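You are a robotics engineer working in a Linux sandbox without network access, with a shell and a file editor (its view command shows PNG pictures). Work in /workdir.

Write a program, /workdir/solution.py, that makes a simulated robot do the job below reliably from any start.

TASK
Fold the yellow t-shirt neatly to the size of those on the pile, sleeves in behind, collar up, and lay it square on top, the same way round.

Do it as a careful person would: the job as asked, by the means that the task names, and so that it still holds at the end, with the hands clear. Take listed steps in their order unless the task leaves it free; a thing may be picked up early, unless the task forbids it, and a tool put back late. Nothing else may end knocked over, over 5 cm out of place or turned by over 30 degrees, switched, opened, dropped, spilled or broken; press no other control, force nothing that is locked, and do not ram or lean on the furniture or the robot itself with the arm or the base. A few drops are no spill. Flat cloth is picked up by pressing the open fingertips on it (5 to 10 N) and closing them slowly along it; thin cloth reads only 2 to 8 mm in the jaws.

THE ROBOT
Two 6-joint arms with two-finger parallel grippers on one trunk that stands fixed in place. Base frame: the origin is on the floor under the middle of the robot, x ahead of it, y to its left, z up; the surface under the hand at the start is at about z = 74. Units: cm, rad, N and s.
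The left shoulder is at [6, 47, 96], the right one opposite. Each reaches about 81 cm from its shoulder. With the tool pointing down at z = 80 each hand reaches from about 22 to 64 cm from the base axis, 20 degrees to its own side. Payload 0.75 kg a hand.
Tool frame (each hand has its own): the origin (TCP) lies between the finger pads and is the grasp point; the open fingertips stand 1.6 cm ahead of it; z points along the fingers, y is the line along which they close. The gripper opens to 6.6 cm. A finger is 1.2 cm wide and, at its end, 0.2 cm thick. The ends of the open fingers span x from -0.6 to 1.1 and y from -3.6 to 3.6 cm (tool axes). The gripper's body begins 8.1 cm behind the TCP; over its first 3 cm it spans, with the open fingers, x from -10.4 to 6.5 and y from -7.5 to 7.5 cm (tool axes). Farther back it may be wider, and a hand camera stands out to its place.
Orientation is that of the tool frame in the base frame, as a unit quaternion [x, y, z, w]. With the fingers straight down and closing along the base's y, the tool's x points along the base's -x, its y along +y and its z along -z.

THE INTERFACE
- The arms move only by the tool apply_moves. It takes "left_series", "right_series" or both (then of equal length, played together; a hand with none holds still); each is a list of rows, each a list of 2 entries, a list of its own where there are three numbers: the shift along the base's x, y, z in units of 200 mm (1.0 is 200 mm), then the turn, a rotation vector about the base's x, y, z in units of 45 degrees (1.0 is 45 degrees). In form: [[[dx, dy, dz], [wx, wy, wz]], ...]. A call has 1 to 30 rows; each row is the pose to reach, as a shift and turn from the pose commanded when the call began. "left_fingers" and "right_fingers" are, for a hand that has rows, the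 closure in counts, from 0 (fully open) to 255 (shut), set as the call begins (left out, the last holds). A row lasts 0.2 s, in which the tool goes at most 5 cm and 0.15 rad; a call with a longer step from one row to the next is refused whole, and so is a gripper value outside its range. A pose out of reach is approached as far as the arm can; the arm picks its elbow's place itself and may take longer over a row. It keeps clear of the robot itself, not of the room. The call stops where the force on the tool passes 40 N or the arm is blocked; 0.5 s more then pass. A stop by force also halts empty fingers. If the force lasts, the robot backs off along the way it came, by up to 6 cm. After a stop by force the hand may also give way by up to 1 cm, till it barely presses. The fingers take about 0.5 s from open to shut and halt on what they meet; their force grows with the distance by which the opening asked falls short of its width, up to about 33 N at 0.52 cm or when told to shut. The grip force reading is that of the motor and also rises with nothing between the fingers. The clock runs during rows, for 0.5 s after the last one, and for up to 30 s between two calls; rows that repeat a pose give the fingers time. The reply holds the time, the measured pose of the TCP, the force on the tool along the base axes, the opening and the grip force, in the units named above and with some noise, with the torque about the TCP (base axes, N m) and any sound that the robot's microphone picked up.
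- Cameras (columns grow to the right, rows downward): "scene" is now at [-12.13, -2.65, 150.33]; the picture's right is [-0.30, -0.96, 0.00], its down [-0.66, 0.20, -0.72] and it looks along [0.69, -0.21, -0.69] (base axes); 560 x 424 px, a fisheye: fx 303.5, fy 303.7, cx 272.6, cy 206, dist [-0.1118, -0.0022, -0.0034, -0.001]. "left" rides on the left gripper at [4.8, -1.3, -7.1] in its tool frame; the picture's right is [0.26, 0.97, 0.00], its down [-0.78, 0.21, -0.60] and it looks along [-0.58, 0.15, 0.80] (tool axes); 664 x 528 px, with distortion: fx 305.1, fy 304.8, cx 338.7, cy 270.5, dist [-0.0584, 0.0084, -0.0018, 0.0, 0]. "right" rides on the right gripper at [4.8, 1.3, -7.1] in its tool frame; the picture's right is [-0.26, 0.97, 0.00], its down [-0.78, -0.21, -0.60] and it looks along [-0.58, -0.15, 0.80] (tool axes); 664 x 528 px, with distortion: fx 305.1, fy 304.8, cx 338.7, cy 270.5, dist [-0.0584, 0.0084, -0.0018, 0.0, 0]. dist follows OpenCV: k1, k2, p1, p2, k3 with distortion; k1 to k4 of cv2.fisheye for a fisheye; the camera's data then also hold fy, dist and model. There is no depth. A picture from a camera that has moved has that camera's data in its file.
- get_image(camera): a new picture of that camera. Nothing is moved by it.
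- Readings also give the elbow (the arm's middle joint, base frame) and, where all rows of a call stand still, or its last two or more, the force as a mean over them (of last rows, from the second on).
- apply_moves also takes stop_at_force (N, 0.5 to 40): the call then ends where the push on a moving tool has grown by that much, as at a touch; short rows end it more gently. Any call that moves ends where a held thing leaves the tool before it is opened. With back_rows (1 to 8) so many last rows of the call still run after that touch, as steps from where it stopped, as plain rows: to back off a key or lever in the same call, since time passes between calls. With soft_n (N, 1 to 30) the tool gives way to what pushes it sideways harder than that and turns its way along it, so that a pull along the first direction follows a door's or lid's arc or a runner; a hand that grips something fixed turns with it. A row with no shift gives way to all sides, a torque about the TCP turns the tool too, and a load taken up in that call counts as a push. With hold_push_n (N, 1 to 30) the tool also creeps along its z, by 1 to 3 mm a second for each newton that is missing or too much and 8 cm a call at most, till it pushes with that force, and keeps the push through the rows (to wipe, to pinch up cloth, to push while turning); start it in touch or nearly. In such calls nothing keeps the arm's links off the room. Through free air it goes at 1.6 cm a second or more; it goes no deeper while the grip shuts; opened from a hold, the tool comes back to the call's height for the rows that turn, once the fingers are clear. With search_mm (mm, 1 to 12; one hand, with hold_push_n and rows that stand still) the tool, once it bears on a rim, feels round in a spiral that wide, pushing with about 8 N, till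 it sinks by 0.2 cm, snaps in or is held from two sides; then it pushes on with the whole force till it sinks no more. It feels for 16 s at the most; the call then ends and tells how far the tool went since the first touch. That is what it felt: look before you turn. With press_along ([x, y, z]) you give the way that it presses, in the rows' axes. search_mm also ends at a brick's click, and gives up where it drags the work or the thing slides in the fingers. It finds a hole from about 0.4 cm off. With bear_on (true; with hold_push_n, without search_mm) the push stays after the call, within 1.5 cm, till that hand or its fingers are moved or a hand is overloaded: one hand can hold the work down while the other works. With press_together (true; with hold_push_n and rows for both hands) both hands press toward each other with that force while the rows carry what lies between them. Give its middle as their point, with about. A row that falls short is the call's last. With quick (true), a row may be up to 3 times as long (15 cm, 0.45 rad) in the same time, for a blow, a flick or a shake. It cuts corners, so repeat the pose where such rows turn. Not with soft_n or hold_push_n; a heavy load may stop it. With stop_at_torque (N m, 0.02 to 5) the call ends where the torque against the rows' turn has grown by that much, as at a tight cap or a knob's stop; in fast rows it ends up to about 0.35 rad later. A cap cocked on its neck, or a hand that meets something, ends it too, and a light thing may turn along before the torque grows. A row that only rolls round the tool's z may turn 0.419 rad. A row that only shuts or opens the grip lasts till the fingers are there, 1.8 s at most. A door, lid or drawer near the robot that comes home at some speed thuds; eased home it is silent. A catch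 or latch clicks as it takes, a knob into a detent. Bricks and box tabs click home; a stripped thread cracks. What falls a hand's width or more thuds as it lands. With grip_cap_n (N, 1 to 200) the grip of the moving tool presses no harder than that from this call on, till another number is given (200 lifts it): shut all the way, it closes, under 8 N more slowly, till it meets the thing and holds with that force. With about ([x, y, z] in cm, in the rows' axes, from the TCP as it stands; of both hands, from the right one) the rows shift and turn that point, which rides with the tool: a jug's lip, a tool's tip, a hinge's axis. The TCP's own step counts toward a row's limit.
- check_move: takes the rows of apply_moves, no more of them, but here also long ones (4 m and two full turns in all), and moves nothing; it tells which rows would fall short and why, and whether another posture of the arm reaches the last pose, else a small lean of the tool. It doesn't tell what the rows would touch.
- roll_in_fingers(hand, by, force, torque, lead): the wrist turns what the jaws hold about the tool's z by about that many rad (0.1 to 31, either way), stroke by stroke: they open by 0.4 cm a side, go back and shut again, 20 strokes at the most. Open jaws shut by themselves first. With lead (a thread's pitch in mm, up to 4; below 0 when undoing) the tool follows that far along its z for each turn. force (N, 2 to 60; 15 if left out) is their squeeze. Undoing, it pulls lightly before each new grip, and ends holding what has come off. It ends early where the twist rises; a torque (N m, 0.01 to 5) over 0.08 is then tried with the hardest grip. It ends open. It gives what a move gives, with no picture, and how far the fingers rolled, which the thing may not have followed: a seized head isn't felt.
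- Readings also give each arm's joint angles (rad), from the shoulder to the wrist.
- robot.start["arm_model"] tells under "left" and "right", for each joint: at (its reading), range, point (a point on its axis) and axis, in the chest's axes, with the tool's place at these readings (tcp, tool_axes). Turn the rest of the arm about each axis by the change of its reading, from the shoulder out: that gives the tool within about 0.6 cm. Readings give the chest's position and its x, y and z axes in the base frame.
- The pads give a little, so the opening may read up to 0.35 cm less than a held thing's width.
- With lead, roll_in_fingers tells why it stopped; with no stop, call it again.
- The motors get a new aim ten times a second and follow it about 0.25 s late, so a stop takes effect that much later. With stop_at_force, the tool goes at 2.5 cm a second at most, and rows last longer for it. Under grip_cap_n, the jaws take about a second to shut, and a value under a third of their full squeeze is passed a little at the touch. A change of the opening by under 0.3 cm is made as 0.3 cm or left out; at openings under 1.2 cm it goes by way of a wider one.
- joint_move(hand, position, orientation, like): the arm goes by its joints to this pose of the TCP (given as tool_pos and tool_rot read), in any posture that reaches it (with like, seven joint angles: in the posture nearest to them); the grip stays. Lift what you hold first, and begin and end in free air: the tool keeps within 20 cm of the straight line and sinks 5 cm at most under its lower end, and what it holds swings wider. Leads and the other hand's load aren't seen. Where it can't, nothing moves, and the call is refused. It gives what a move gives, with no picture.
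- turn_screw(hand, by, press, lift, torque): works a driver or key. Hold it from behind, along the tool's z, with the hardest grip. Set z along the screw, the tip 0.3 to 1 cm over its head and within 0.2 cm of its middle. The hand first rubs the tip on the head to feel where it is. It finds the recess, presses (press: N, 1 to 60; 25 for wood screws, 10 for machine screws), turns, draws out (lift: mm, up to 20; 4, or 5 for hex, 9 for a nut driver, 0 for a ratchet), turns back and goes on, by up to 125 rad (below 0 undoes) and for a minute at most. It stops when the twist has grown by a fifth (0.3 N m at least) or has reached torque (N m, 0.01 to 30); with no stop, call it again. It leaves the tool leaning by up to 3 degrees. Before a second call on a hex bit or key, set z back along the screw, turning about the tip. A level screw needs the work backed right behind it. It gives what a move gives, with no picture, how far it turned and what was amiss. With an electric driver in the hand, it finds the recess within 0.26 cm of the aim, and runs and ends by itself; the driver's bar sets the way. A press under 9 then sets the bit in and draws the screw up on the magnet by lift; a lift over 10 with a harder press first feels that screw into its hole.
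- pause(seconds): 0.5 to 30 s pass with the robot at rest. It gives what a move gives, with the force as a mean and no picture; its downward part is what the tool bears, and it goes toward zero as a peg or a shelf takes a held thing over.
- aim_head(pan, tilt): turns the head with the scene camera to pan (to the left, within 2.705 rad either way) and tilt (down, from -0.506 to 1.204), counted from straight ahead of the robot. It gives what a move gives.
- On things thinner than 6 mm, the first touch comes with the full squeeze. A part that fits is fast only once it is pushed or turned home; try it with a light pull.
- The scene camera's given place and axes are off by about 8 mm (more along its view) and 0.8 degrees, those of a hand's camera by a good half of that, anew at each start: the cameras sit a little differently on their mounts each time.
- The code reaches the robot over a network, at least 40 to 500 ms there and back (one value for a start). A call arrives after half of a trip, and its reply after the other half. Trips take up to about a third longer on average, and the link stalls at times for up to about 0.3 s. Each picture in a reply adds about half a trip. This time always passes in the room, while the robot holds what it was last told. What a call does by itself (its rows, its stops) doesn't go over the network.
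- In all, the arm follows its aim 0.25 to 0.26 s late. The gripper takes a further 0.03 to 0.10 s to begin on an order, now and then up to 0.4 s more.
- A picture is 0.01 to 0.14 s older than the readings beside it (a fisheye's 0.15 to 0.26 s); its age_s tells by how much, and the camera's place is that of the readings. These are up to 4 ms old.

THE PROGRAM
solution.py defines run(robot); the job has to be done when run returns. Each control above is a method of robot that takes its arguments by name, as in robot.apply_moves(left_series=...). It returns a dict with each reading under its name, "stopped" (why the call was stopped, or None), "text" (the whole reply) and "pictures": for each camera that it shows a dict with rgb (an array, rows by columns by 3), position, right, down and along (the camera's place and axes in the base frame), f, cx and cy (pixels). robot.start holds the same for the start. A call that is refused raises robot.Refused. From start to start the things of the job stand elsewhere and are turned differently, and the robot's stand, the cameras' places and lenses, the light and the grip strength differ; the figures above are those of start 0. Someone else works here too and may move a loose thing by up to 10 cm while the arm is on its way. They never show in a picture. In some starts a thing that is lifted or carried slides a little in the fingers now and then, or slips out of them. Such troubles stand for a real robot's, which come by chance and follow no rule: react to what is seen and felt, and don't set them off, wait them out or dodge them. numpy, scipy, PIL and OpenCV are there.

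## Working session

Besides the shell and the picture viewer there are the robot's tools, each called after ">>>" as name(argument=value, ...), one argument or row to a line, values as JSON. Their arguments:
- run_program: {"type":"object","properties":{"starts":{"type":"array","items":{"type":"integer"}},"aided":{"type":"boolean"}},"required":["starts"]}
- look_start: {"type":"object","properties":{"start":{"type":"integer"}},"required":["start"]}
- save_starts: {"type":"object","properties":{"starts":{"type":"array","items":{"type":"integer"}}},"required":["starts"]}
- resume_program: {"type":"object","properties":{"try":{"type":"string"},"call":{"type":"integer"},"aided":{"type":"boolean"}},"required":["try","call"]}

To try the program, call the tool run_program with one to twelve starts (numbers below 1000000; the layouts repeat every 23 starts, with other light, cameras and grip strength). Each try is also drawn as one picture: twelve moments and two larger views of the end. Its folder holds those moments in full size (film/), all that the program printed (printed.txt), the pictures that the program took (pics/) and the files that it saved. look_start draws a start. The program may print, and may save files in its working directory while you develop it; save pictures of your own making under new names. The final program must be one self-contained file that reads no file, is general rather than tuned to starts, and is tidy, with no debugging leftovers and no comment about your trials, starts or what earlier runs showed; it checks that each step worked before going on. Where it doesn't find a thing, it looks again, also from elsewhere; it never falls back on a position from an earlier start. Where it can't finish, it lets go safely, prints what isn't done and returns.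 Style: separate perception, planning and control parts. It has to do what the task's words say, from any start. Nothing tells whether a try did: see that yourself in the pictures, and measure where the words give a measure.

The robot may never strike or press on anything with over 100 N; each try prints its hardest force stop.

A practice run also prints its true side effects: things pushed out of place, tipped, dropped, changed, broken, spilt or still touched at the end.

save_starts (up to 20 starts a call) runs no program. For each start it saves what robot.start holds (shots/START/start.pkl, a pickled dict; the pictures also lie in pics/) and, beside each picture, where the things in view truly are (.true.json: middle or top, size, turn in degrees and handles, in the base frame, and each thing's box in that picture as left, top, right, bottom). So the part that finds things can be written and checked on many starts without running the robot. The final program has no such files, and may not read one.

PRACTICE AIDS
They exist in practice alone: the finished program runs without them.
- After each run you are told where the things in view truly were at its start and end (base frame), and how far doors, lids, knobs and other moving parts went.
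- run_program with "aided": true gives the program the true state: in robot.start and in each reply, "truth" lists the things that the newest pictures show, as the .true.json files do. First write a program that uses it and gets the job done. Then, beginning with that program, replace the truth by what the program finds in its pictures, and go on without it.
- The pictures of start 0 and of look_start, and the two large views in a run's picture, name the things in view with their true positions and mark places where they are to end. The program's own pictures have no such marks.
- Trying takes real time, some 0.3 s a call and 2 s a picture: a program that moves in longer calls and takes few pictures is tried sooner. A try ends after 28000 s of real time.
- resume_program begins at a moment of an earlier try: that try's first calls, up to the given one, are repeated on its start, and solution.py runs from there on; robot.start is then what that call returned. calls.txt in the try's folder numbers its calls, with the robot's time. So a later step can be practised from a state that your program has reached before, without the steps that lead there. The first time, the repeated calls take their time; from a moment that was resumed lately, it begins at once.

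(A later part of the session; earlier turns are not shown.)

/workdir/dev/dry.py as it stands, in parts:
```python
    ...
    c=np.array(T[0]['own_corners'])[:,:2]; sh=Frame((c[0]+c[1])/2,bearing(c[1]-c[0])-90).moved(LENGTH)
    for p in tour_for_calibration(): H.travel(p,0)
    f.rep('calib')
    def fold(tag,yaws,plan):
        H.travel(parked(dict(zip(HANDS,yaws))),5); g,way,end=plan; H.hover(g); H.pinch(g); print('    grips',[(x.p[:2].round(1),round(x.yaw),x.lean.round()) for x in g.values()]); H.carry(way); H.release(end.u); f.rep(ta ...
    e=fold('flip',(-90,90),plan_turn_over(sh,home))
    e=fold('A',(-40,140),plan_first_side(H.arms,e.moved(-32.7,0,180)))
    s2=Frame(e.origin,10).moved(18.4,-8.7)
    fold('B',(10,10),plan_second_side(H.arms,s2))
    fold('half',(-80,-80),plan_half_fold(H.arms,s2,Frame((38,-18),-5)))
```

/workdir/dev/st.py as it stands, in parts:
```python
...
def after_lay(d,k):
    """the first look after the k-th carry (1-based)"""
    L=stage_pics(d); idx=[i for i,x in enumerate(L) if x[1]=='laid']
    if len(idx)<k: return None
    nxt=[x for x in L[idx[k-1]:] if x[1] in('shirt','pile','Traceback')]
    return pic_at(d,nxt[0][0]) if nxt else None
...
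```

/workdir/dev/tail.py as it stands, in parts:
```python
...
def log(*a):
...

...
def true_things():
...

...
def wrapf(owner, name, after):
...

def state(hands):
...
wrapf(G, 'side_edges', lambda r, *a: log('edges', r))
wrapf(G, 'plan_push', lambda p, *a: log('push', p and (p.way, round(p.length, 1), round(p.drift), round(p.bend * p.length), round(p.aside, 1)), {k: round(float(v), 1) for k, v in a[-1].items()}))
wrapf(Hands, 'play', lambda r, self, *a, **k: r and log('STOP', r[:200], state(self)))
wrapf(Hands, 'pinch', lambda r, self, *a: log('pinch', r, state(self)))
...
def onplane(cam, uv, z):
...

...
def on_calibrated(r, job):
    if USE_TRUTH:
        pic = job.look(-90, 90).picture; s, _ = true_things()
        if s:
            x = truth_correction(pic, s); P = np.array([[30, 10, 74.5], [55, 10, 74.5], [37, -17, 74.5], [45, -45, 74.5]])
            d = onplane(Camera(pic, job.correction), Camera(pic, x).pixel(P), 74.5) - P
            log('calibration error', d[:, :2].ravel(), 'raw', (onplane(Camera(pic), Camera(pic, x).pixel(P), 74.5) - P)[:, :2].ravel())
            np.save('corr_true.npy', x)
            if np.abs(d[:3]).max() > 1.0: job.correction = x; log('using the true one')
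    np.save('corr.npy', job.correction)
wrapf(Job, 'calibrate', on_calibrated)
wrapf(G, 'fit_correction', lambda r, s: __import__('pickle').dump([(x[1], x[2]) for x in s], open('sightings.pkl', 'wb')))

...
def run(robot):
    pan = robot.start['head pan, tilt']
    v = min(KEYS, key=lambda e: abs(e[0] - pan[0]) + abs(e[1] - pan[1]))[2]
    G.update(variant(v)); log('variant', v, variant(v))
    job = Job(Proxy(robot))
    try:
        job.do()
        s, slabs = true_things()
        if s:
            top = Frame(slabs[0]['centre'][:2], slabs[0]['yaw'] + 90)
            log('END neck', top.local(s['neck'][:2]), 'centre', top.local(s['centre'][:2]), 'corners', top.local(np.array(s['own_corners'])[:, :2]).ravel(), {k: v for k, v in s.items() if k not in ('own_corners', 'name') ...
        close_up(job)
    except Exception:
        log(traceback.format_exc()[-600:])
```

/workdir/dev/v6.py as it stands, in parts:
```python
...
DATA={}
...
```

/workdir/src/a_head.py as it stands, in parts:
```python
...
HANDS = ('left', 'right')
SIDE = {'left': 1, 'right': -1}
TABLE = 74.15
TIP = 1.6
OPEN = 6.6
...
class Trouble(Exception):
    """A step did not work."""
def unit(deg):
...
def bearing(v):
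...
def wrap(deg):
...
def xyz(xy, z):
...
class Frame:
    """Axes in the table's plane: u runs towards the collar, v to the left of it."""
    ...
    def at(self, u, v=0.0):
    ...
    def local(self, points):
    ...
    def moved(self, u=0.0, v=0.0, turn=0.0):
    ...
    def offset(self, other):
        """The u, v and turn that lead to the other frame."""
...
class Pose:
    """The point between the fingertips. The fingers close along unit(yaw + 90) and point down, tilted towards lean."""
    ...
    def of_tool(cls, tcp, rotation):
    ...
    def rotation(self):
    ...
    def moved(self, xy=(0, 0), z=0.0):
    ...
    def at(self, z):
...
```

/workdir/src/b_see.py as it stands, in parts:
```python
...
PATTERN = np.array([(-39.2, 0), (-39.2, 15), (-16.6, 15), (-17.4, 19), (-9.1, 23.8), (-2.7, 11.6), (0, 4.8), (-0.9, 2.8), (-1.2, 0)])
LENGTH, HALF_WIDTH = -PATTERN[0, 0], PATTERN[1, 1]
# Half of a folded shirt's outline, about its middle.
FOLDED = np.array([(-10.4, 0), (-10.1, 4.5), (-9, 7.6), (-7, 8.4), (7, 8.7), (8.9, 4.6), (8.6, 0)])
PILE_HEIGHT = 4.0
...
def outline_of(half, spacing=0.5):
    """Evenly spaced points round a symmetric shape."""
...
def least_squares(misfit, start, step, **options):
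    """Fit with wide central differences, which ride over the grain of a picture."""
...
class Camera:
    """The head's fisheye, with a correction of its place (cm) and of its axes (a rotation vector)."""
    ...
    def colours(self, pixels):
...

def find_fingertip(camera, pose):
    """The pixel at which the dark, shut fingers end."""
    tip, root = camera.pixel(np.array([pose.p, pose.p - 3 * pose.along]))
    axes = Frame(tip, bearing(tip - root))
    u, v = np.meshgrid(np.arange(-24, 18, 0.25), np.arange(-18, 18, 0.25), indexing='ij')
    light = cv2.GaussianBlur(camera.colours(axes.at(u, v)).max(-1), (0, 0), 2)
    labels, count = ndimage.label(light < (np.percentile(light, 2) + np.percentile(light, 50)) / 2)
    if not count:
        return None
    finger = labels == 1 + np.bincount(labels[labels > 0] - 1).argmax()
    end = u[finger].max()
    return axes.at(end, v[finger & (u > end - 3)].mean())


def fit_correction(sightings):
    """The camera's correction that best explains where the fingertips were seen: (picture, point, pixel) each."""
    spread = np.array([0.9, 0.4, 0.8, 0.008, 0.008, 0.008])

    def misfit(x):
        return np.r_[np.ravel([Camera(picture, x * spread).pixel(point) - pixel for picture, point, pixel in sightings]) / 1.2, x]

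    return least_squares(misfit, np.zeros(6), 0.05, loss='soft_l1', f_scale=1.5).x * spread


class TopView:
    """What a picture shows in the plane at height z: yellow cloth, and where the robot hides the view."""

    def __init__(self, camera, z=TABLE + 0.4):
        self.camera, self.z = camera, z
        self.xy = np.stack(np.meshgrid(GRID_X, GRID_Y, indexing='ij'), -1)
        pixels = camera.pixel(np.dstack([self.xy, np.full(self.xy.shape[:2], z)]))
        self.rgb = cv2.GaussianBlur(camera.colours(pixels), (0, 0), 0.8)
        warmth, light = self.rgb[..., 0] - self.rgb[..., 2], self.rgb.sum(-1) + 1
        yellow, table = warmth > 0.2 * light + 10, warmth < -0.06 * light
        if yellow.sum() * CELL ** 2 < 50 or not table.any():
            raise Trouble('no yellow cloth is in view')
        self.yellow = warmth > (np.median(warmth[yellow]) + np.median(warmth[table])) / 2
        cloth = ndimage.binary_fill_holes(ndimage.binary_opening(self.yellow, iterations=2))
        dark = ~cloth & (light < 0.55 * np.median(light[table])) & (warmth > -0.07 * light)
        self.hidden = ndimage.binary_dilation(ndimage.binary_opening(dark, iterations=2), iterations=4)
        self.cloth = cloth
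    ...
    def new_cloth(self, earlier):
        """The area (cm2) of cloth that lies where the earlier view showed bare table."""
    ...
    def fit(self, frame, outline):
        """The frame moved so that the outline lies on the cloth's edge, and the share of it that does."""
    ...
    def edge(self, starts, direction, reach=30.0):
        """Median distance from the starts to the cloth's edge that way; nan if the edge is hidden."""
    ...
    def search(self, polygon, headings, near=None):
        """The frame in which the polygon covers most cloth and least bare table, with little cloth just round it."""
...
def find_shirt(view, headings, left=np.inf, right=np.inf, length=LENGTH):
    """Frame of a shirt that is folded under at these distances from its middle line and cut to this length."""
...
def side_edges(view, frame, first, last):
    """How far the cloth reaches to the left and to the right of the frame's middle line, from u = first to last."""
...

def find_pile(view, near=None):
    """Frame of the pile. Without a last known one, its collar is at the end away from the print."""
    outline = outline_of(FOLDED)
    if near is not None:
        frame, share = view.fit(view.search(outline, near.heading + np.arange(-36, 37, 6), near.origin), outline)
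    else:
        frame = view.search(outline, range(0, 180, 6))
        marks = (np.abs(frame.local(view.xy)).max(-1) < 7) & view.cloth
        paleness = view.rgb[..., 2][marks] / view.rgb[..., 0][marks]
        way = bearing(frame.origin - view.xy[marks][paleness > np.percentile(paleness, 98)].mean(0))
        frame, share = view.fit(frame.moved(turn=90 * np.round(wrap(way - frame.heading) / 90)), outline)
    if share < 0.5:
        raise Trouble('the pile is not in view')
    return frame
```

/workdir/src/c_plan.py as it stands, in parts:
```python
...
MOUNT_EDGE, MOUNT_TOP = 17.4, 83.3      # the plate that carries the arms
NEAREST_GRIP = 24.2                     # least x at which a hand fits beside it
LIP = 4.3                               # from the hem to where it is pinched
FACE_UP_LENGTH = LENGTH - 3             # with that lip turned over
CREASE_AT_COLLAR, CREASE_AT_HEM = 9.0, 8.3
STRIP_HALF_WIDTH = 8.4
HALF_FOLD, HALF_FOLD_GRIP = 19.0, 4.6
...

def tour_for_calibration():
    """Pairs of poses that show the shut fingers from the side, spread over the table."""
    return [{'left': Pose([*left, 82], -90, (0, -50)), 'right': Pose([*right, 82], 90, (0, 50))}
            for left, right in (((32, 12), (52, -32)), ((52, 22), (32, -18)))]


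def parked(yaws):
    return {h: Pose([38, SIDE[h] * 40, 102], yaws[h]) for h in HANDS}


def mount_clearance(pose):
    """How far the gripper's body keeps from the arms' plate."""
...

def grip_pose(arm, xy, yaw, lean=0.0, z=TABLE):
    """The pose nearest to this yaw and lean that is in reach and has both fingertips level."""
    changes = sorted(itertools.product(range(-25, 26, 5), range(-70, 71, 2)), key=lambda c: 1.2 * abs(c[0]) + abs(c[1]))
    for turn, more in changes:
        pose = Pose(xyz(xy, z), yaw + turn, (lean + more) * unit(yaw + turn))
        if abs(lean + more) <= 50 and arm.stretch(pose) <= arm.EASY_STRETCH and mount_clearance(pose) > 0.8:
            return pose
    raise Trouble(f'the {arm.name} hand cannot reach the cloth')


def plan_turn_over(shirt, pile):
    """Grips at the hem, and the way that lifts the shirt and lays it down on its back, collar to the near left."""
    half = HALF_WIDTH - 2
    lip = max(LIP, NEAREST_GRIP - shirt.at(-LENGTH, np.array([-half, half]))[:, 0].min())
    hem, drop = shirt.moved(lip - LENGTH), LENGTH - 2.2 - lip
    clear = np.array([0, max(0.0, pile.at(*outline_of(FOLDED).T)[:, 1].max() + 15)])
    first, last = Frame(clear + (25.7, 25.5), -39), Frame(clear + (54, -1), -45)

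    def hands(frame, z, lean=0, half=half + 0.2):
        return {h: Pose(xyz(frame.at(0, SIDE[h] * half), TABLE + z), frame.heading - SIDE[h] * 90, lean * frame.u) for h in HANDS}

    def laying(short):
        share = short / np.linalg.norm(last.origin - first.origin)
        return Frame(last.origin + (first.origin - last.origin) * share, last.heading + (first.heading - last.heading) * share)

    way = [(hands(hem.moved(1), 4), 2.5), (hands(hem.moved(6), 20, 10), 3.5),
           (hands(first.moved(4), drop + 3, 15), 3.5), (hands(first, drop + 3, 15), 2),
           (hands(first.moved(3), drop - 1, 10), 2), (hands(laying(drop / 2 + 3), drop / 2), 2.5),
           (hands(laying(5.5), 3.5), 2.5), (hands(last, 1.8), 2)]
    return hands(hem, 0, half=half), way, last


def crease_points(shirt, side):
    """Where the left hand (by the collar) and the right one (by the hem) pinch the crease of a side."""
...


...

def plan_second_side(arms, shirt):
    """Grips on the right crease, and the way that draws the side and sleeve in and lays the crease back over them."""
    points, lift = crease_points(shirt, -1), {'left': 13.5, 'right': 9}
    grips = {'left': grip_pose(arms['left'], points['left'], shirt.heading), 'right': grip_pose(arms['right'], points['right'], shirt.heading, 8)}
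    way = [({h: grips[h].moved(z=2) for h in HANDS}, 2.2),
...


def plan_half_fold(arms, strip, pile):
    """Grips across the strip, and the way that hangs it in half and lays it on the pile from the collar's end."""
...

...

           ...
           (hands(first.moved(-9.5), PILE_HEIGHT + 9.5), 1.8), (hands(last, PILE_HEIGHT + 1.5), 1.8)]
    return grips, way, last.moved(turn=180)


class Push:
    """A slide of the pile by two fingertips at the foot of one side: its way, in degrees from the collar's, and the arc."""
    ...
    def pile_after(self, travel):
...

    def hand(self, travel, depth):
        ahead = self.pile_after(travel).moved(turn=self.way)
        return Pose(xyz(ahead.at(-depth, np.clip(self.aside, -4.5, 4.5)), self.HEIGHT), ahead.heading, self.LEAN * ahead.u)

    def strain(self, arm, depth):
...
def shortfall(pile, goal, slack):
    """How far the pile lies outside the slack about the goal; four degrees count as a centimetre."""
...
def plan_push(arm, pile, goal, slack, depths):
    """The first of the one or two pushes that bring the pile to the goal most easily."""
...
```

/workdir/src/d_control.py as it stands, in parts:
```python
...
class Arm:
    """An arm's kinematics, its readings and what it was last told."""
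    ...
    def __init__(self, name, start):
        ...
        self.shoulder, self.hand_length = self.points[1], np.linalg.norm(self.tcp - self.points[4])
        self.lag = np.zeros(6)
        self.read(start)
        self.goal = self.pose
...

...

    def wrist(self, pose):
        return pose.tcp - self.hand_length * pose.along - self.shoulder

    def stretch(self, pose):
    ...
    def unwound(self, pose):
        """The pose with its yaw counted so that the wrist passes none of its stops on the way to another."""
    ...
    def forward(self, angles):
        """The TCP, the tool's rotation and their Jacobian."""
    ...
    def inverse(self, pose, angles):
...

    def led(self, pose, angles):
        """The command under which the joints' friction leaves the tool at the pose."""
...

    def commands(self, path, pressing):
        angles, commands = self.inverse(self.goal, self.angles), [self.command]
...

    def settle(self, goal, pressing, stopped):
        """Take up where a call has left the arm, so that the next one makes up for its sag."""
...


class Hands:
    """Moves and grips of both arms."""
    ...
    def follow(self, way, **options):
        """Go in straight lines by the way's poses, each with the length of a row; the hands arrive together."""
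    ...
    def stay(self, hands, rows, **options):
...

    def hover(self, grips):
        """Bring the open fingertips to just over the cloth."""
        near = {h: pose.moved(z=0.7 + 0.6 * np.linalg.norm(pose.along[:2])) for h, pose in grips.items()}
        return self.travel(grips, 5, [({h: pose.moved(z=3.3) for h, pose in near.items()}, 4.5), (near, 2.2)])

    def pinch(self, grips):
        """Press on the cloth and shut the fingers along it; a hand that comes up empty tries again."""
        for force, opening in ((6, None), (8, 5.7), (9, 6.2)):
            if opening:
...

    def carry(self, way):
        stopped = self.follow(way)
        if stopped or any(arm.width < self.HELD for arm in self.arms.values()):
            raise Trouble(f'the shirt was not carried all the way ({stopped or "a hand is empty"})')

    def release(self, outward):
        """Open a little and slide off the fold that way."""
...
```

```bash
cd /workdir/src && python - <<'EOF'
import re
def sub(f,a,b,n=1):
    s=open(f).read(); assert s.count(a)>=1,(f,a); open(f,'w').write(s.replace(a,b))
def between(f,a,b,new):
    s=open(f).read(); i=s.index(a); j=s.index(b,i) if b else len(s); open(f,'w').write(s[:i]+new+s[j:])
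# perception
between('b_see.py','def find_fingertip','class TopView','''def find_fingertip(camera, pose):
    """The pixel at which the dark, shut fingers end, or None."""
    tip, root = camera.pixel(np.array([pose.p, pose.p - 3 * pose.along]))
    axes = Frame(tip, bearing(tip - root))
    u, v = np.meshgrid(np.arange(-22, 20, 0.25), np.arange(-22, 22, 0.25), indexing='ij')
    light = cv2.GaussianBlur(camera.colours(axes.at(u, v)).max(-1), (0, 0), 2)
    black, ground = np.percentile(light, 2), np.percentile(light[u > 8], 20)
    labels, count = ndimage.label(light < (black + ground) / 2)
    if not count or black > 0.6 * ground:
        return None
    finger = labels == 1 + np.bincount(labels[labels > 0] - 1).argmax()
    end = u[finger].max()
    return axes.at(end, v[finger & (u > end - 3)].mean()) if end < u.max() else None


def fit_calibration(sightings, upright):
    """The camera's correction and each arm's joint offsets, from where the fingertips were seen.

    A sighting is (hand, picture, the tip's place as read, its shift for each joint, pixel). With the hand
    upright the offsets hardly move the tip; upright gives each hand's shift for each joint there.
    """
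    spread = np.r_[0.9, 0.4, 0.8, np.radians([0.45, 0.45, 0.45]), np.radians([2, 1.2, 1.2, 4, 1.5, 1] * 2)]

    def unpack(x):
        x = x * spread
        return x[:6], {'left': x[6:12], 'right': x[12:]}

    def misses(x):
        correction, offsets = unpack(x)
        return np.array([Camera(picture, correction).pixel(tip + shifts @ offsets[hand]) - pixel for hand, picture, tip, shifts, pixel in sightings])

    def misfit(x):
        return np.r_[misses(x).ravel() / 0.6, np.ravel([upright[h] @ offsets for h, offsets in unpack(x)[1].items()]) / 0.3, x]

    x = least_squares(misfit, np.zeros(18), 0.05, loss='soft_l1', f_scale=2).x
    if np.median(np.linalg.norm(misses(x), axis=1)) > 2:
        raise Trouble('the camera does not show the fingertips where they should be')
    return unpack(x)


''')
between('b_see.py','def find_pile',None,'''def length_along(view, shirt, v):
    """From the collar's tips to the hem, about this far to the left of the middle line."""
    length = 25 + view.edge(shirt.at(-25, v + np.linspace(-2, 2, 5)), -shirt.u)
    return length if abs(length - FACE_UP_LENGTH) < 4 else FACE_UP_LENGTH


def find_pile(view, outline, near=None):
    """Frame of the pile. Without a last known one, its collar is at the end away from the print."""
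    if near is not None:
        frame, share = view.fit(view.search(outline, near.heading + np.arange(-18, 19, 6), near.origin), outline)
    else:
        frame = view.search(outline, range(0, 180, 6))
        marks = (np.abs(frame.local(view.xy)).max(-1) < 7) & view.cloth
        paleness = view.rgb[..., 2][marks] / view.rgb[..., 0][marks]
        way = bearing(frame.origin - view.xy[marks][paleness > np.percentile(paleness, 98)].mean(0))
        frame, share = view.fit(frame.moved(turn=90 * np.round(wrap(way - frame.heading) / 90)), outline)
    if share < 0.5:
        raise Trouble('the pile is not in view')
    return frame


def outline_about(view, frame):
    """The outline of the cloth round the frame's origin, in that frame."""
    ways = np.array([unit(angle) for angle in range(0, 360, 3)])
    outline = ways * [[view.edge(frame.origin[None], frame.at(*way) - frame.origin)] for way in ways]
    return outline[~np.isnan(outline[:, 0])]
''')
sub('b_see.py',"LENGTH, HALF_WIDTH = -PATTERN[0, 0], PATTERN[1, 1]\n","LENGTH, HALF_WIDTH = -PATTERN[0, 0], PATTERN[1, 1]\nFACE_UP_LENGTH = LENGTH - 3.5       # once the hem is turned in\n")
# planning
sub('c_plan.py',"NEAREST_GRIP = 24.2                     # least x at which a hand fits beside it\n","")
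sub('c_plan.py',"FACE_UP_LENGTH = LENGTH - 3             # with that lip turned over\n","HEM_INSET, TAUT = 2.4, 0.8\n")
between('c_plan.py','def tour_for_calibration','def parked','''def tour_for_calibration():
    """Pairs of poses that show the shut fingers' ends, from nearly upright to nearly level."""
    stops = (((40, 20, 98), (0, -30)), ((35, 25, 83), (-30, -5)), ((52, 25, 83), (-10, -15)), ((40, 12, 85), (0, -65)))
    return [{h: Pose(np.multiply(p, (1, s, 1)), -90 * s, np.multiply(lean, (1, s))) for h, s in SIDE.items()} for p, lean in stops]


''')
sub('c_plan.py',"arm.stretch(pose) <= arm.EASY_STRETCH and mount_clearance(pose) > 0.8:","arm.stretch(pose) <= arm.EASY_STRETCH and fits_by_mount(arm, pose):")
sub('c_plan.py','def grip_pose','''def fits_by_mount(arm, pose):
    return mount_clearance(pose) > 0.2 and mount_clearance(arm.as_read(pose)) > 0.4


def grip_pose''')
between('c_plan.py','def plan_turn_over',"    clear = ",'''def plan_turn_over(arms, shirt, pile):
    """Grips at the hem, and the way that lifts the shirt and lays it down on its back, collar to the near left."""
    def hands(frame, z, lean=0, half=HALF_WIDTH - 1.8):
        return {h: Pose(xyz(frame.at(0, SIDE[h] * half), TABLE + z), frame.heading - SIDE[h] * 90, lean * frame.u) for h in HANDS}

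    for lip in np.arange(LIP, 10, 0.2):
        hem, drop = shirt.moved(lip - LENGTH), LENGTH - 2.2 - lip
        grips = hands(hem, 0, half=HALF_WIDTH - 2)
        if all(fits_by_mount(arms[h], grips[h]) for h in HANDS):
            break
''')
sub('c_plan.py','''    def hands(frame, z, lean=0, half=half + 0.2):
        return {h: Pose(xyz(frame.at(0, SIDE[h] * half), TABLE + z), frame.heading - SIDE[h] * 90, lean * frame.u) for h in HANDS}

''','')
sub('c_plan.py',"return hands(hem, 0, half=half), way, last","return grips, way, last")
between('c_plan.py','def crease_points','def plan_second_side','''def crease_points(shirt, side, length):
    """Where the left hand (by the collar) and the right one (by the hem) pinch the crease of a side."""
    return {'left': shirt.at(-4.7, side * CREASE_AT_COLLAR), 'right': shirt.at(HEM_INSET - length, side * CREASE_AT_HEM)}


def plan_first_side(arms, shirt, length):
    """Grips on the left crease, and the way that hangs the shirt from it, swings it round and lays it down collar away."""
    points = crease_points(shirt, 1, length)
    grips = {'left': grip_pose(arms['left'], points['left'], shirt.heading - 180, 8),
             'right': grip_pose(arms['right'], points['right'], shirt.heading)}
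    crease = Frame(points['left'], bearing(points['left'] - points['right']) % 360)
    span = np.linalg.norm(points['left'] - points['right']) + TAUT
    drop = CREASE_AT_COLLAR + PATTERN[:, 1].max() + 0.2

    def hands(collar_end, heading, z, left_lean=(0, 0), right_lean=(0, 0)):
        line = Frame(collar_end, heading)
        return {'left': Pose(xyz(line.origin, TABLE + z), heading - 180, line.at(*left_lean) - line.origin),
                'right': Pose(xyz(line.at(-span), TABLE + z), heading, line.at(*right_lean) - line.origin)}

    way = [({h: grips[h].moved(-0.5 * crease.v, 3) for h in HANDS}, 2.2), (hands(crease.at(0, -7), crease.heading, 17, (-10, 0)), 3),
           (hands((36, 19.5), 125, drop, (-8, 0)), 3), (hands((44, 12), 90, drop), 3), (hands((53, 0), 45, drop, right_lean=(5, 0)), 3),
           (hands((55, -7.5), 22, drop - 1, right_lean=(8, 0)), 2), (hands((55, -5), 21, drop - 4.5, right_lean=(8, 0)), 2),
           (hands((54.8, 7), 18, 15.5, right_lean=(5, 0)), 2.2), (hands((54.5, 19.5), 16, 3, right_lean=(3, 12)), 2.2),
           (hands((54.5, 23.5), 15, 1.2, right_lean=(3, 20)), 1.6)]
    return grips, way, Frame((54.5, 23.5), 105)


''')
sub('c_plan.py',"def plan_second_side(arms, shirt):","def plan_second_side(arms, shirt, length):")
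sub('c_plan.py',"crease_points(shirt, -1), {","crease_points(shirt, -1, length), {")
sub('c_plan.py','''    def hand(self, travel, depth):
        ahead = self.pile_after(travel).moved(turn=self.way)
        return Pose(xyz(ahead.at(-depth, np.clip(self.aside, -4.5, 4.5)), self.HEIGHT), ahead.heading, self.LEAN * ahead.u)
''','''    def hand(self, travel, depth, skew=0.0):
        ahead = self.pile_after(travel).moved(turn=self.way)
        return Pose(xyz(ahead.at(-depth, np.clip(self.aside, -4.5, 4.5)), self.HEIGHT), ahead.heading + skew, self.LEAN * unit(ahead.heading + skew))
''')
# control
between('d_control.py',"        self.lag = np.zeros(6)\n        self.read(start)","    def wrist",'''        self.offsets, self.lag = np.zeros(6), np.zeros(6)
        self.read(start)
        self.settle(self.pose)

    def read(self, reply):
        self.reply = reply
        angles = np.array(reply[self.name + '_joint angles'])[self.joints]
        tool = np.array(reply[self.name + '_tool_pos']), Rot.from_quat(reply[self.name + '_tool_rot'])
        self.pose = self.unwound(Pose.of_tool(*self.shifted(*tool, angles, self.offsets)))
        self.angles, self.width = angles + self.offsets, reply[self.name + '_gripper_width']

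    def calibrate(self, offsets):
        """From now on take the joints to stand this far from their readings."""
        self.offsets = offsets
        self.read(self.reply)
        self.settle(self.pose)

''')
between('d_control.py',"    def led(","    def commands",'''    def shifted(self, tcp, rotation, angles, change):
        """Where the tool gets by this change of the joints."""
        (p0, r0, _), (p1, r1, _) = self.forward(angles), self.forward(angles + change)
        return tcp + p1 - p0, r1 * r0.inv() * rotation

    def tip_shifts(self, pose):
        """The fingertips' shift for a radian of each joint."""
        jacobian = self.forward(self.inverse(pose, self.angles))[2]
        return jacobian[:3] + np.cross(jacobian[3:].T, TIP * pose.along).T

    def as_read(self, pose):
        return Pose.of_tool(*self.shifted(pose.tcp, pose.rotation, self.inverse(pose, self.angles), -self.offsets))

    def led(self, pose, angles):
        """The command under which the joints' offsets and friction leave the tool at the pose."""
        return self.shifted(pose.tcp, pose.rotation, angles, self.lag - self.offsets)

''')
sub('d_control.py',"def settle(self, goal, pressing, stopped):","def settle(self, goal, pressing=False, stopped=False):")
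sub('d_control.py','''        """Bring the open fingertips to just over the cloth."""''','''        """Bring the open fingertips to just over the cloth; tells whether they got there."""''')
sub('d_control.py',"        return self.travel(grips, 5, [({h: pose.moved(z=3.3) for h, pose in near.items()}, 4.5), (near, 2.2)])\n",'''        self.travel(grips, opening, [({h: pose.moved(z=3.3) for h, pose in near.items()}, 4.5), (near, 2.2)])
        return self.near(near, 2)

    def near(self, poses, distance):
        return all(np.linalg.norm(self.arms[h].pose.p - pose.p) < distance for h, pose in poses.items())
''')
sub('d_control.py',"def hover(self, grips):","def hover(self, grips, opening):")
sub('d_control.py',"((6, None), (8, 5.7), (9, 6.2))","((6, None), (8, 6), (9, OPEN))")
sub('d_control.py',"if stopped or any(arm.width < self.HELD for arm in self.arms.values()):","if not self.near(way[-1][0], 3) or any(arm.width < self.HELD for arm in self.arms.values()):")
EOF
cat > e_job.py <<'EOF'


# ---------------------------------------------------------------- the job

HALF_FOLD_OPENING = 5


class Job:
    PUSHER = 'right'

    def __init__(self, robot):
        self.robot, self.hands = robot, Hands(robot)
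        self.arms = self.hands.arms
        self.correction = np.zeros(6)
        self.pile, self.pile_outline, self.pile_level = None, outline_of(FOLDED), TABLE + 3.3

    def camera(self):
        return Camera(self.robot.get_image(camera='scene')['pictures']['scene'], self.correction)

    def look(self, left_yaw, right_yaw):
        """The camera's picture with both hands out of the way, turned as they are needed next."""
        self.hands.travel(parked({'left': left_yaw, 'right': right_yaw}), 5)
        return self.camera()

    def see_pile(self, camera):
        self.pile = find_pile(TopView(camera, self.pile_level), self.pile_outline, self.pile)
        return self.pile

    def calibrate(self):
        """Find how the head's camera sits and how far the joints are off, from where it shows the fingertips."""
        self.robot.aim_head(pan=0.0, tilt=0.9)
        upright = {h: arm.tip_shifts(Pose([40, SIDE[h] * 20, 82], 0)) for h, arm in self.arms.items()}
        sightings = []
        for poses in tour_for_calibration():
            self.hands.follow([(poses, 4.5), (poses, 4.5)], opening=0)
            camera = self.camera()
            for h, arm in self.arms.items():
                pixel = find_fingertip(camera, arm.pose)
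                if pixel is not None:
                    sightings.append((h, camera.picture, arm.pose.p + arm.pose.rotation.apply([0.3, 0, -0.2]), arm.tip_shifts(arm.pose), pixel))
        if len(sightings) < 5:
            raise Trouble('the camera does not show the fingertips')
        self.correction, offsets = fit_calibration(sightings, upright)
        for h, arm in self.arms.items():
            arm.calibrate(offsets[h])

    def fold(self, yaws, plan, opening=5):
        """Look, pinch where the plan says unless something has moved meanwhile, carry and let go."""
        for _ in range(4):
            camera = self.look(*yaws)
            view = TopView(camera)
            grips, way, end = plan(camera, view)
            if not self.hands.hover(grips, opening) or TopView(self.camera()).new_cloth(view) > 15:
                continue
            if self.hands.pinch(grips):
                self.hands.carry(way)
                self.hands.release(end.u)
                return end
            self.hands.stay(HANDS, 2, opening=5)
        raise Trouble('the cloth could not be pinched up')

    def turn_over(self):
        def plan(camera, view):
            return plan_turn_over(self.arms, find_shirt(view, range(-180, 180, 6)), self.see_pile(camera))

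        return self.fold((-90, 90), plan).heading + 180

    def fold_first_side(self, heading):
        def plan(_, view):
            shirt = find_shirt(view, heading + np.arange(-30, 31, 6), length=FACE_UP_LENGTH)
            return plan_first_side(self.arms, shirt, length_along(view, shirt, CREASE_AT_HEM))

        return self.fold((heading - 180, heading), plan).heading - 90

    def fold_second_side(self, heading):
        def plan(_, view):
            shirt = find_shirt(view, heading + np.arange(-30, 31, 6), STRIP_HALF_WIDTH, length=FACE_UP_LENGTH)
            return plan_second_side(self.arms, shirt, length_along(view, shirt, -CREASE_AT_HEM))

        return self.fold((heading, heading), plan).heading + 90

    def lay_on_pile(self, heading):
        def plan(camera, view):
            strip = find_shirt(view, heading + np.arange(-30, 31, 6), STRIP_HALF_WIDTH, STRIP_HALF_WIDTH, FACE_UP_LENGTH)
            left, right = side_edges(view, strip, -HALF_FOLD - 3, -HALF_FOLD + 5)
            return plan_half_fold(self.arms, strip.moved(0, (left - right) / 2), self.see_pile(camera))

        self.fold((heading - 90, heading - 90), plan, HALF_FOLD_OPENING)

    def slide_pile(self, goal, slack):
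        """Push the pile to the goal, a stretch at a time. What each look shows of the fingers' hold on a side serves the next."""
        arm, last = self.arms[self.PUSHER], None
        depths, skews = {0: 10.5, 90: 9.5, 180: 9.8, -90: 9.5}, dict.fromkeys(Push.WAYS, 0.0)
        for count in range(8):
            if not shortfall(self.pile, goal, slack * (1 + max(0, count - 2) / 4)).any():
                break
            push = plan_push(arm, self.pile, goal, 0.4 * slack, depths)
            if push is None:
                break
            depth, skew = depths[push.way], skews[push.way]
            travel = push.length if push.length < 6 else min(12, 0.6 * push.length)
            stroke = [({arm.name: push.hand(part, depth, skew)}, 1.2) for part in np.linspace(0, travel, 2 + int(travel / 3))]
            if last is not None and last.way == push.way:
                lead_in = (arm.goal.moved(-0.8 * unit(arm.goal.yaw)), push.hand(0, depth + 0.8, skew))
            else:
                self.withdraw(last)
                self.hands.travel({arm.name: push.hand(0, depth + 2.5, skew).moved(z=1.5)}, OPEN)
                lead_in = (push.hand(0, depth + 1.5, skew),)
            self.hands.follow([({arm.name: pose}, 1.6) for pose in lead_in] + stroke)
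            last, before, self.pile = push, self.pile, push.pile_after(travel)
            ahead = self.see_pile(self.camera()).moved(turn=push.way)
            if np.linalg.norm(before.offset(self.pile)[:2]) > 0.5:
                depths[push.way] = np.clip(-ahead.local(arm.goal.p[:2])[0], depth - 1.5, depth + 1.5)
            else:
                depths[push.way] -= min(travel, 0.7)
            if travel > 3:
                skews[push.way] = np.clip(wrap(arm.goal.yaw - ahead.heading), -12, 12)
        self.withdraw(last)

    def withdraw(self, push):
        if push is not None:
            arm = self.arms[self.PUSHER]
            self.hands.follow([({arm.name: arm.goal.moved(-far * unit(arm.goal.yaw), z)}, 2.5) for far, z in ((1.5, 0.3), (2.5, 8))])

    def do(self):
        self.calibrate()
        heading = self.fold_second_side(self.fold_first_side(self.turn_over()))
        home = self.see_pile(self.look(heading - 90, self.pile.heading + 90))
        self.slide_pile(Frame((35.5, -17.3), 3), np.array([4.5, 1.7, 13]))
        self.lay_on_pile(heading)
        self.pile_level += 0.7
        self.pile_outline = outline_about(TopView(self.look(-60, self.pile.heading - 90), self.pile_level), self.pile)
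        self.slide_pile(home, np.array([1, 1, 4]))
        self.see_pile(self.look(-60, self.arms['right'].goal.yaw))


def run(robot):
    try:
        Job(robot).do()
    except Trouble as trouble:
        print('Not done:', trouble)
EOF
cd ../dev && python - <<'EOF'
s=open('dry.py').read()
s=s.replace("plan_turn_over(sh,home)","plan_turn_over(H.arms,sh,home)").replace("e.moved(-32.7,0,180))","e.moved(-32.7,0,180),35.7)").replace("s2=Frame(e.origin,10).moved(18.4,-8.7)","s2=Frame(e.origin,15).moved(4.7,-7)").replace("plan_second_side(H.arms,s2)","plan_second_side(H.arms,s2,35.7)").replace("H.hover(g)","H.hover(g,5)")
s=s.replace("for p in tour_for_calibration(): H.travel(p,0)","for p in tour_for_calibration(): H.follow([(p,4.5)],opening=0)")
open('dry.py','w').write(s)
s=open('tail.py').read()
s=s.replace("""wrapf(G, 'fit_correction', lambda r, s: __import__('pickle').dump([(x[1], x[2]) for x in s], open('sightings.pkl', 'wb')))""","""wrapf(G, 'fit_calibration', lambda r, s, u: log('calibrated', len(s), r[0] * [1, 1, 1, 57, 57, 57], *[np.degrees(o) for o in r[1].values()]))
wrapf(G, 'length_along', lambda r, *a: log('length', round(r, 1)))
def on_outline(r, view, frame):
    s, slabs = true_things(); log('outline', r.min(0), r.max(0))
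    if s:
        top = Frame(slabs[0]['centre'][:2], slabs[0]['yaw'] + 90)
        log('packet neck', top.local(s['neck'][:2]), 'centre', top.local(s['centre'][:2]), 'corners', top.local(np.array(s['corners'])[:, :2]).ravel(), 'top', s['top_z'], 'pile moved', frame.offset(top))
wrapf(G, 'outline_about', on_outline)""")
s=s.replace("""'corners', top.local(np.array(s['own_corners'])[:, :2]).ravel(), {k: v for k, v in s.items() if k not in ('own_corners', 'name')})""","""'corners', top.local(np.array(s['corners'])[:, :2]).ravel(), 'top', s['top_z'])""")
s=s.replace("""lambda p, *a: log('push', p and (p.way, round(p.length, 1), round(p.drift), round(p.bend * p.length), round(p.aside, 1)), {k: round(float(v), 1) for k, v in a[-1].items()})""","""lambda p, *a: log('push', p and f'way {p.way} len {p.length:.1f} drift {p.drift:.0f} turn {p.bend * p.length:.0f} aside {p.aside:.1f} depth {a[-1][p.way]:.1f}')""")
s=s.replace("if np.abs(d[:3]).max() > 1.0: job.correction = x; log('using the true one')","")
s=s.replace("log('STOP', r[:200], state(self))","log('STOP', r.replace('out of reach, approached as far as the arm can', '')[:150], state(self))")
open('tail.py','w').write(s)
s=open('st.py').read()
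s=s.replace("in('shirt','pile','Traceback')","in('shirt','pile','outline','Traceback')")
open('st.py','w').write(s)
EOF
python dry.py 11 | cut -c1-200; cat > v9.py <<'EOF'
from v6 import *
for s,(x,out,st,pic) in DATA.items():
    arms={h:Arm(h,st) for h in HANDS}; S=[]
    up={h: arm.tip_shifts(Pose([40, SIDE[h] * 20, 82], 0)) for h, arm in arms.items()}
    for k in (12,8,1,6):
        cam=Camera(out[k]['reply']['pictures']['scene'])
        for h,arm in arms.items():
            pose=Pose(*out[k]['arms'][h][:3]); arm.angles=out[k]['arms'][h][3]; px=find_fingertip(cam,pose)
            if px is not None: S.append((h,cam.picture,pose.p+pose.rotation.apply([.3,0,-.2]),arm.tip_shifts(pose),px))
    t=time.time(); c,o=fit_calibration(S,up); P=np.array([[30,10,74.5],[55,10,74.5],[37,-17,74.5],[45,-45,74.5]])
    print(s,len(S),(onplane(Camera(pic,c),Camera(pic,x).pixel(P),74.5)-P)[:,:2].ravel().round(1),*[np.degrees(v).round(1) for v in o.values()],round(time.time()-t,2))
EOF
python v9.py
```

```text
11
  calib t=9 cpu=0.1 ljoint:28,1 lmount:14.9 lreach:7.1 llean:-65 lq5:52 rjoint:28,1 rmount:14.9 rreach:6.0 rlean:-65 rq5:52
    grips [(array([26.5, 27.6]), -92, array([ 0., -0.])), (array([25.5,  1.7]), 88, array([ 0., -0.]))]
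  flip t=31 cpu=0.2 ljoint:2,1 lmount:1.5 lreach:1.1 llean:-65 lq5:28 rjoint:21,1 rmount:0.5 rreach:0.9 rlean:-65 rq5:51
    grips [(array([27.8, 12.4]), -45, array([ 6., -6.])), (array([48.6, -7.3]), 145, array([10., -7.]))]
  A t=58 cpu=0.3 ljoint:10,1 lmount:2.1 lreach:0.9 llean:-59 lq5:31 rjoint:4,1 rmount:1.6 rreach:0.9 rlean:-34 rq5:49
    grips [(array([58.6,  8. ]), 10, array([37.,  7.])), (array([30.8,  1.3]), 15, array([8., 2.]))]
  B t=79 cpu=0.2 ljoint:1,1 lmount:19.4 lreach:1.2 llean:-39 lq5:43 rjoint:12,1 rmount:4.6 rreach:1.1 rlean:-31 rq5:50
    grips [(array([41.3, 17.5]), -75, array([  9., -34.])), (array([43.7,  8.6]), -85, array([-3., 39.]))]
  half t=103 cpu=0.3 ljoint:11,1 lmount:4.1 lreach:1.0 llean:-59 lq5:25 rjoint:4,1 rmount:2.1 rreach:1.0 rlean:-39 rq5:27
0 8 [ 0.   0.4  0.1  0.3 -0.2  0.5 -0.3  0.5] [ 1.2 -0.   0.5 -3.  -2.   0. ] [-2.3  0.1 -0.3  5.7  0.8 -0. ] 0.06
2 8 [-0.1 -0.  -0.1 -0.1 -0.1  0.  -0.1  0.1] [-0.6  0.1 -0.6  1.2  1.7 -0. ] [ 0.1  0.2  0.2 -0.5 -0.2 -0. ] 0.05
5 8 [0.1 0.2 0.3 0.2 0.1 0.2 0.1 0.2] [ 0.7 -0.1  0.  -1.7 -0.4  0. ] [-0.3  0.2 -0.3  1.2  0.5 -0. ] 0.05
9 8 [-0.   0.2  0.   0.1 -0.3  0.3 -0.6  0.4] [ 0.7 -0.   0.1 -1.3 -0.8  0. ] [-0.9  0.5 -0.8  2.3  1.8 -0. ] 0.06
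12 8 [0.2 0.2 0.6 0.4 0.4 0.2 0.7 0.2] [-0.4 -0.3  0.2  0.5 -0.4  0. ] [-1.9  1.2 -1.2  3.2  1.6 -0. ] 0.06
13 8 [ 0.1 -0.2  0.1 -0.2 -0.  -0.1 -0.1  0. ] [-2.1 -0.3  0.2  4.9 -0.1 -0. ] [-0.1  0.1 -0.1  0.4  0.3 -0. ] 0.05
20 8 [ 0.1  0.2  0.1  0.2  0.   0.3 -0.   0.4] [-0.2 -0.1 -0.2  0.3  0.4 -0. ] [-1.   0.3  0.1  2.9 -0.6  0. ] 0.06
21 8 [-0.   0.  -0.   0.1 -0.   0.2 -0.1  0.3] [-1.  -0.   0.5  2.4 -1.   0. ] [-0.5  0.5 -1.1  0.9  2.1 -0. ] 0.04
```

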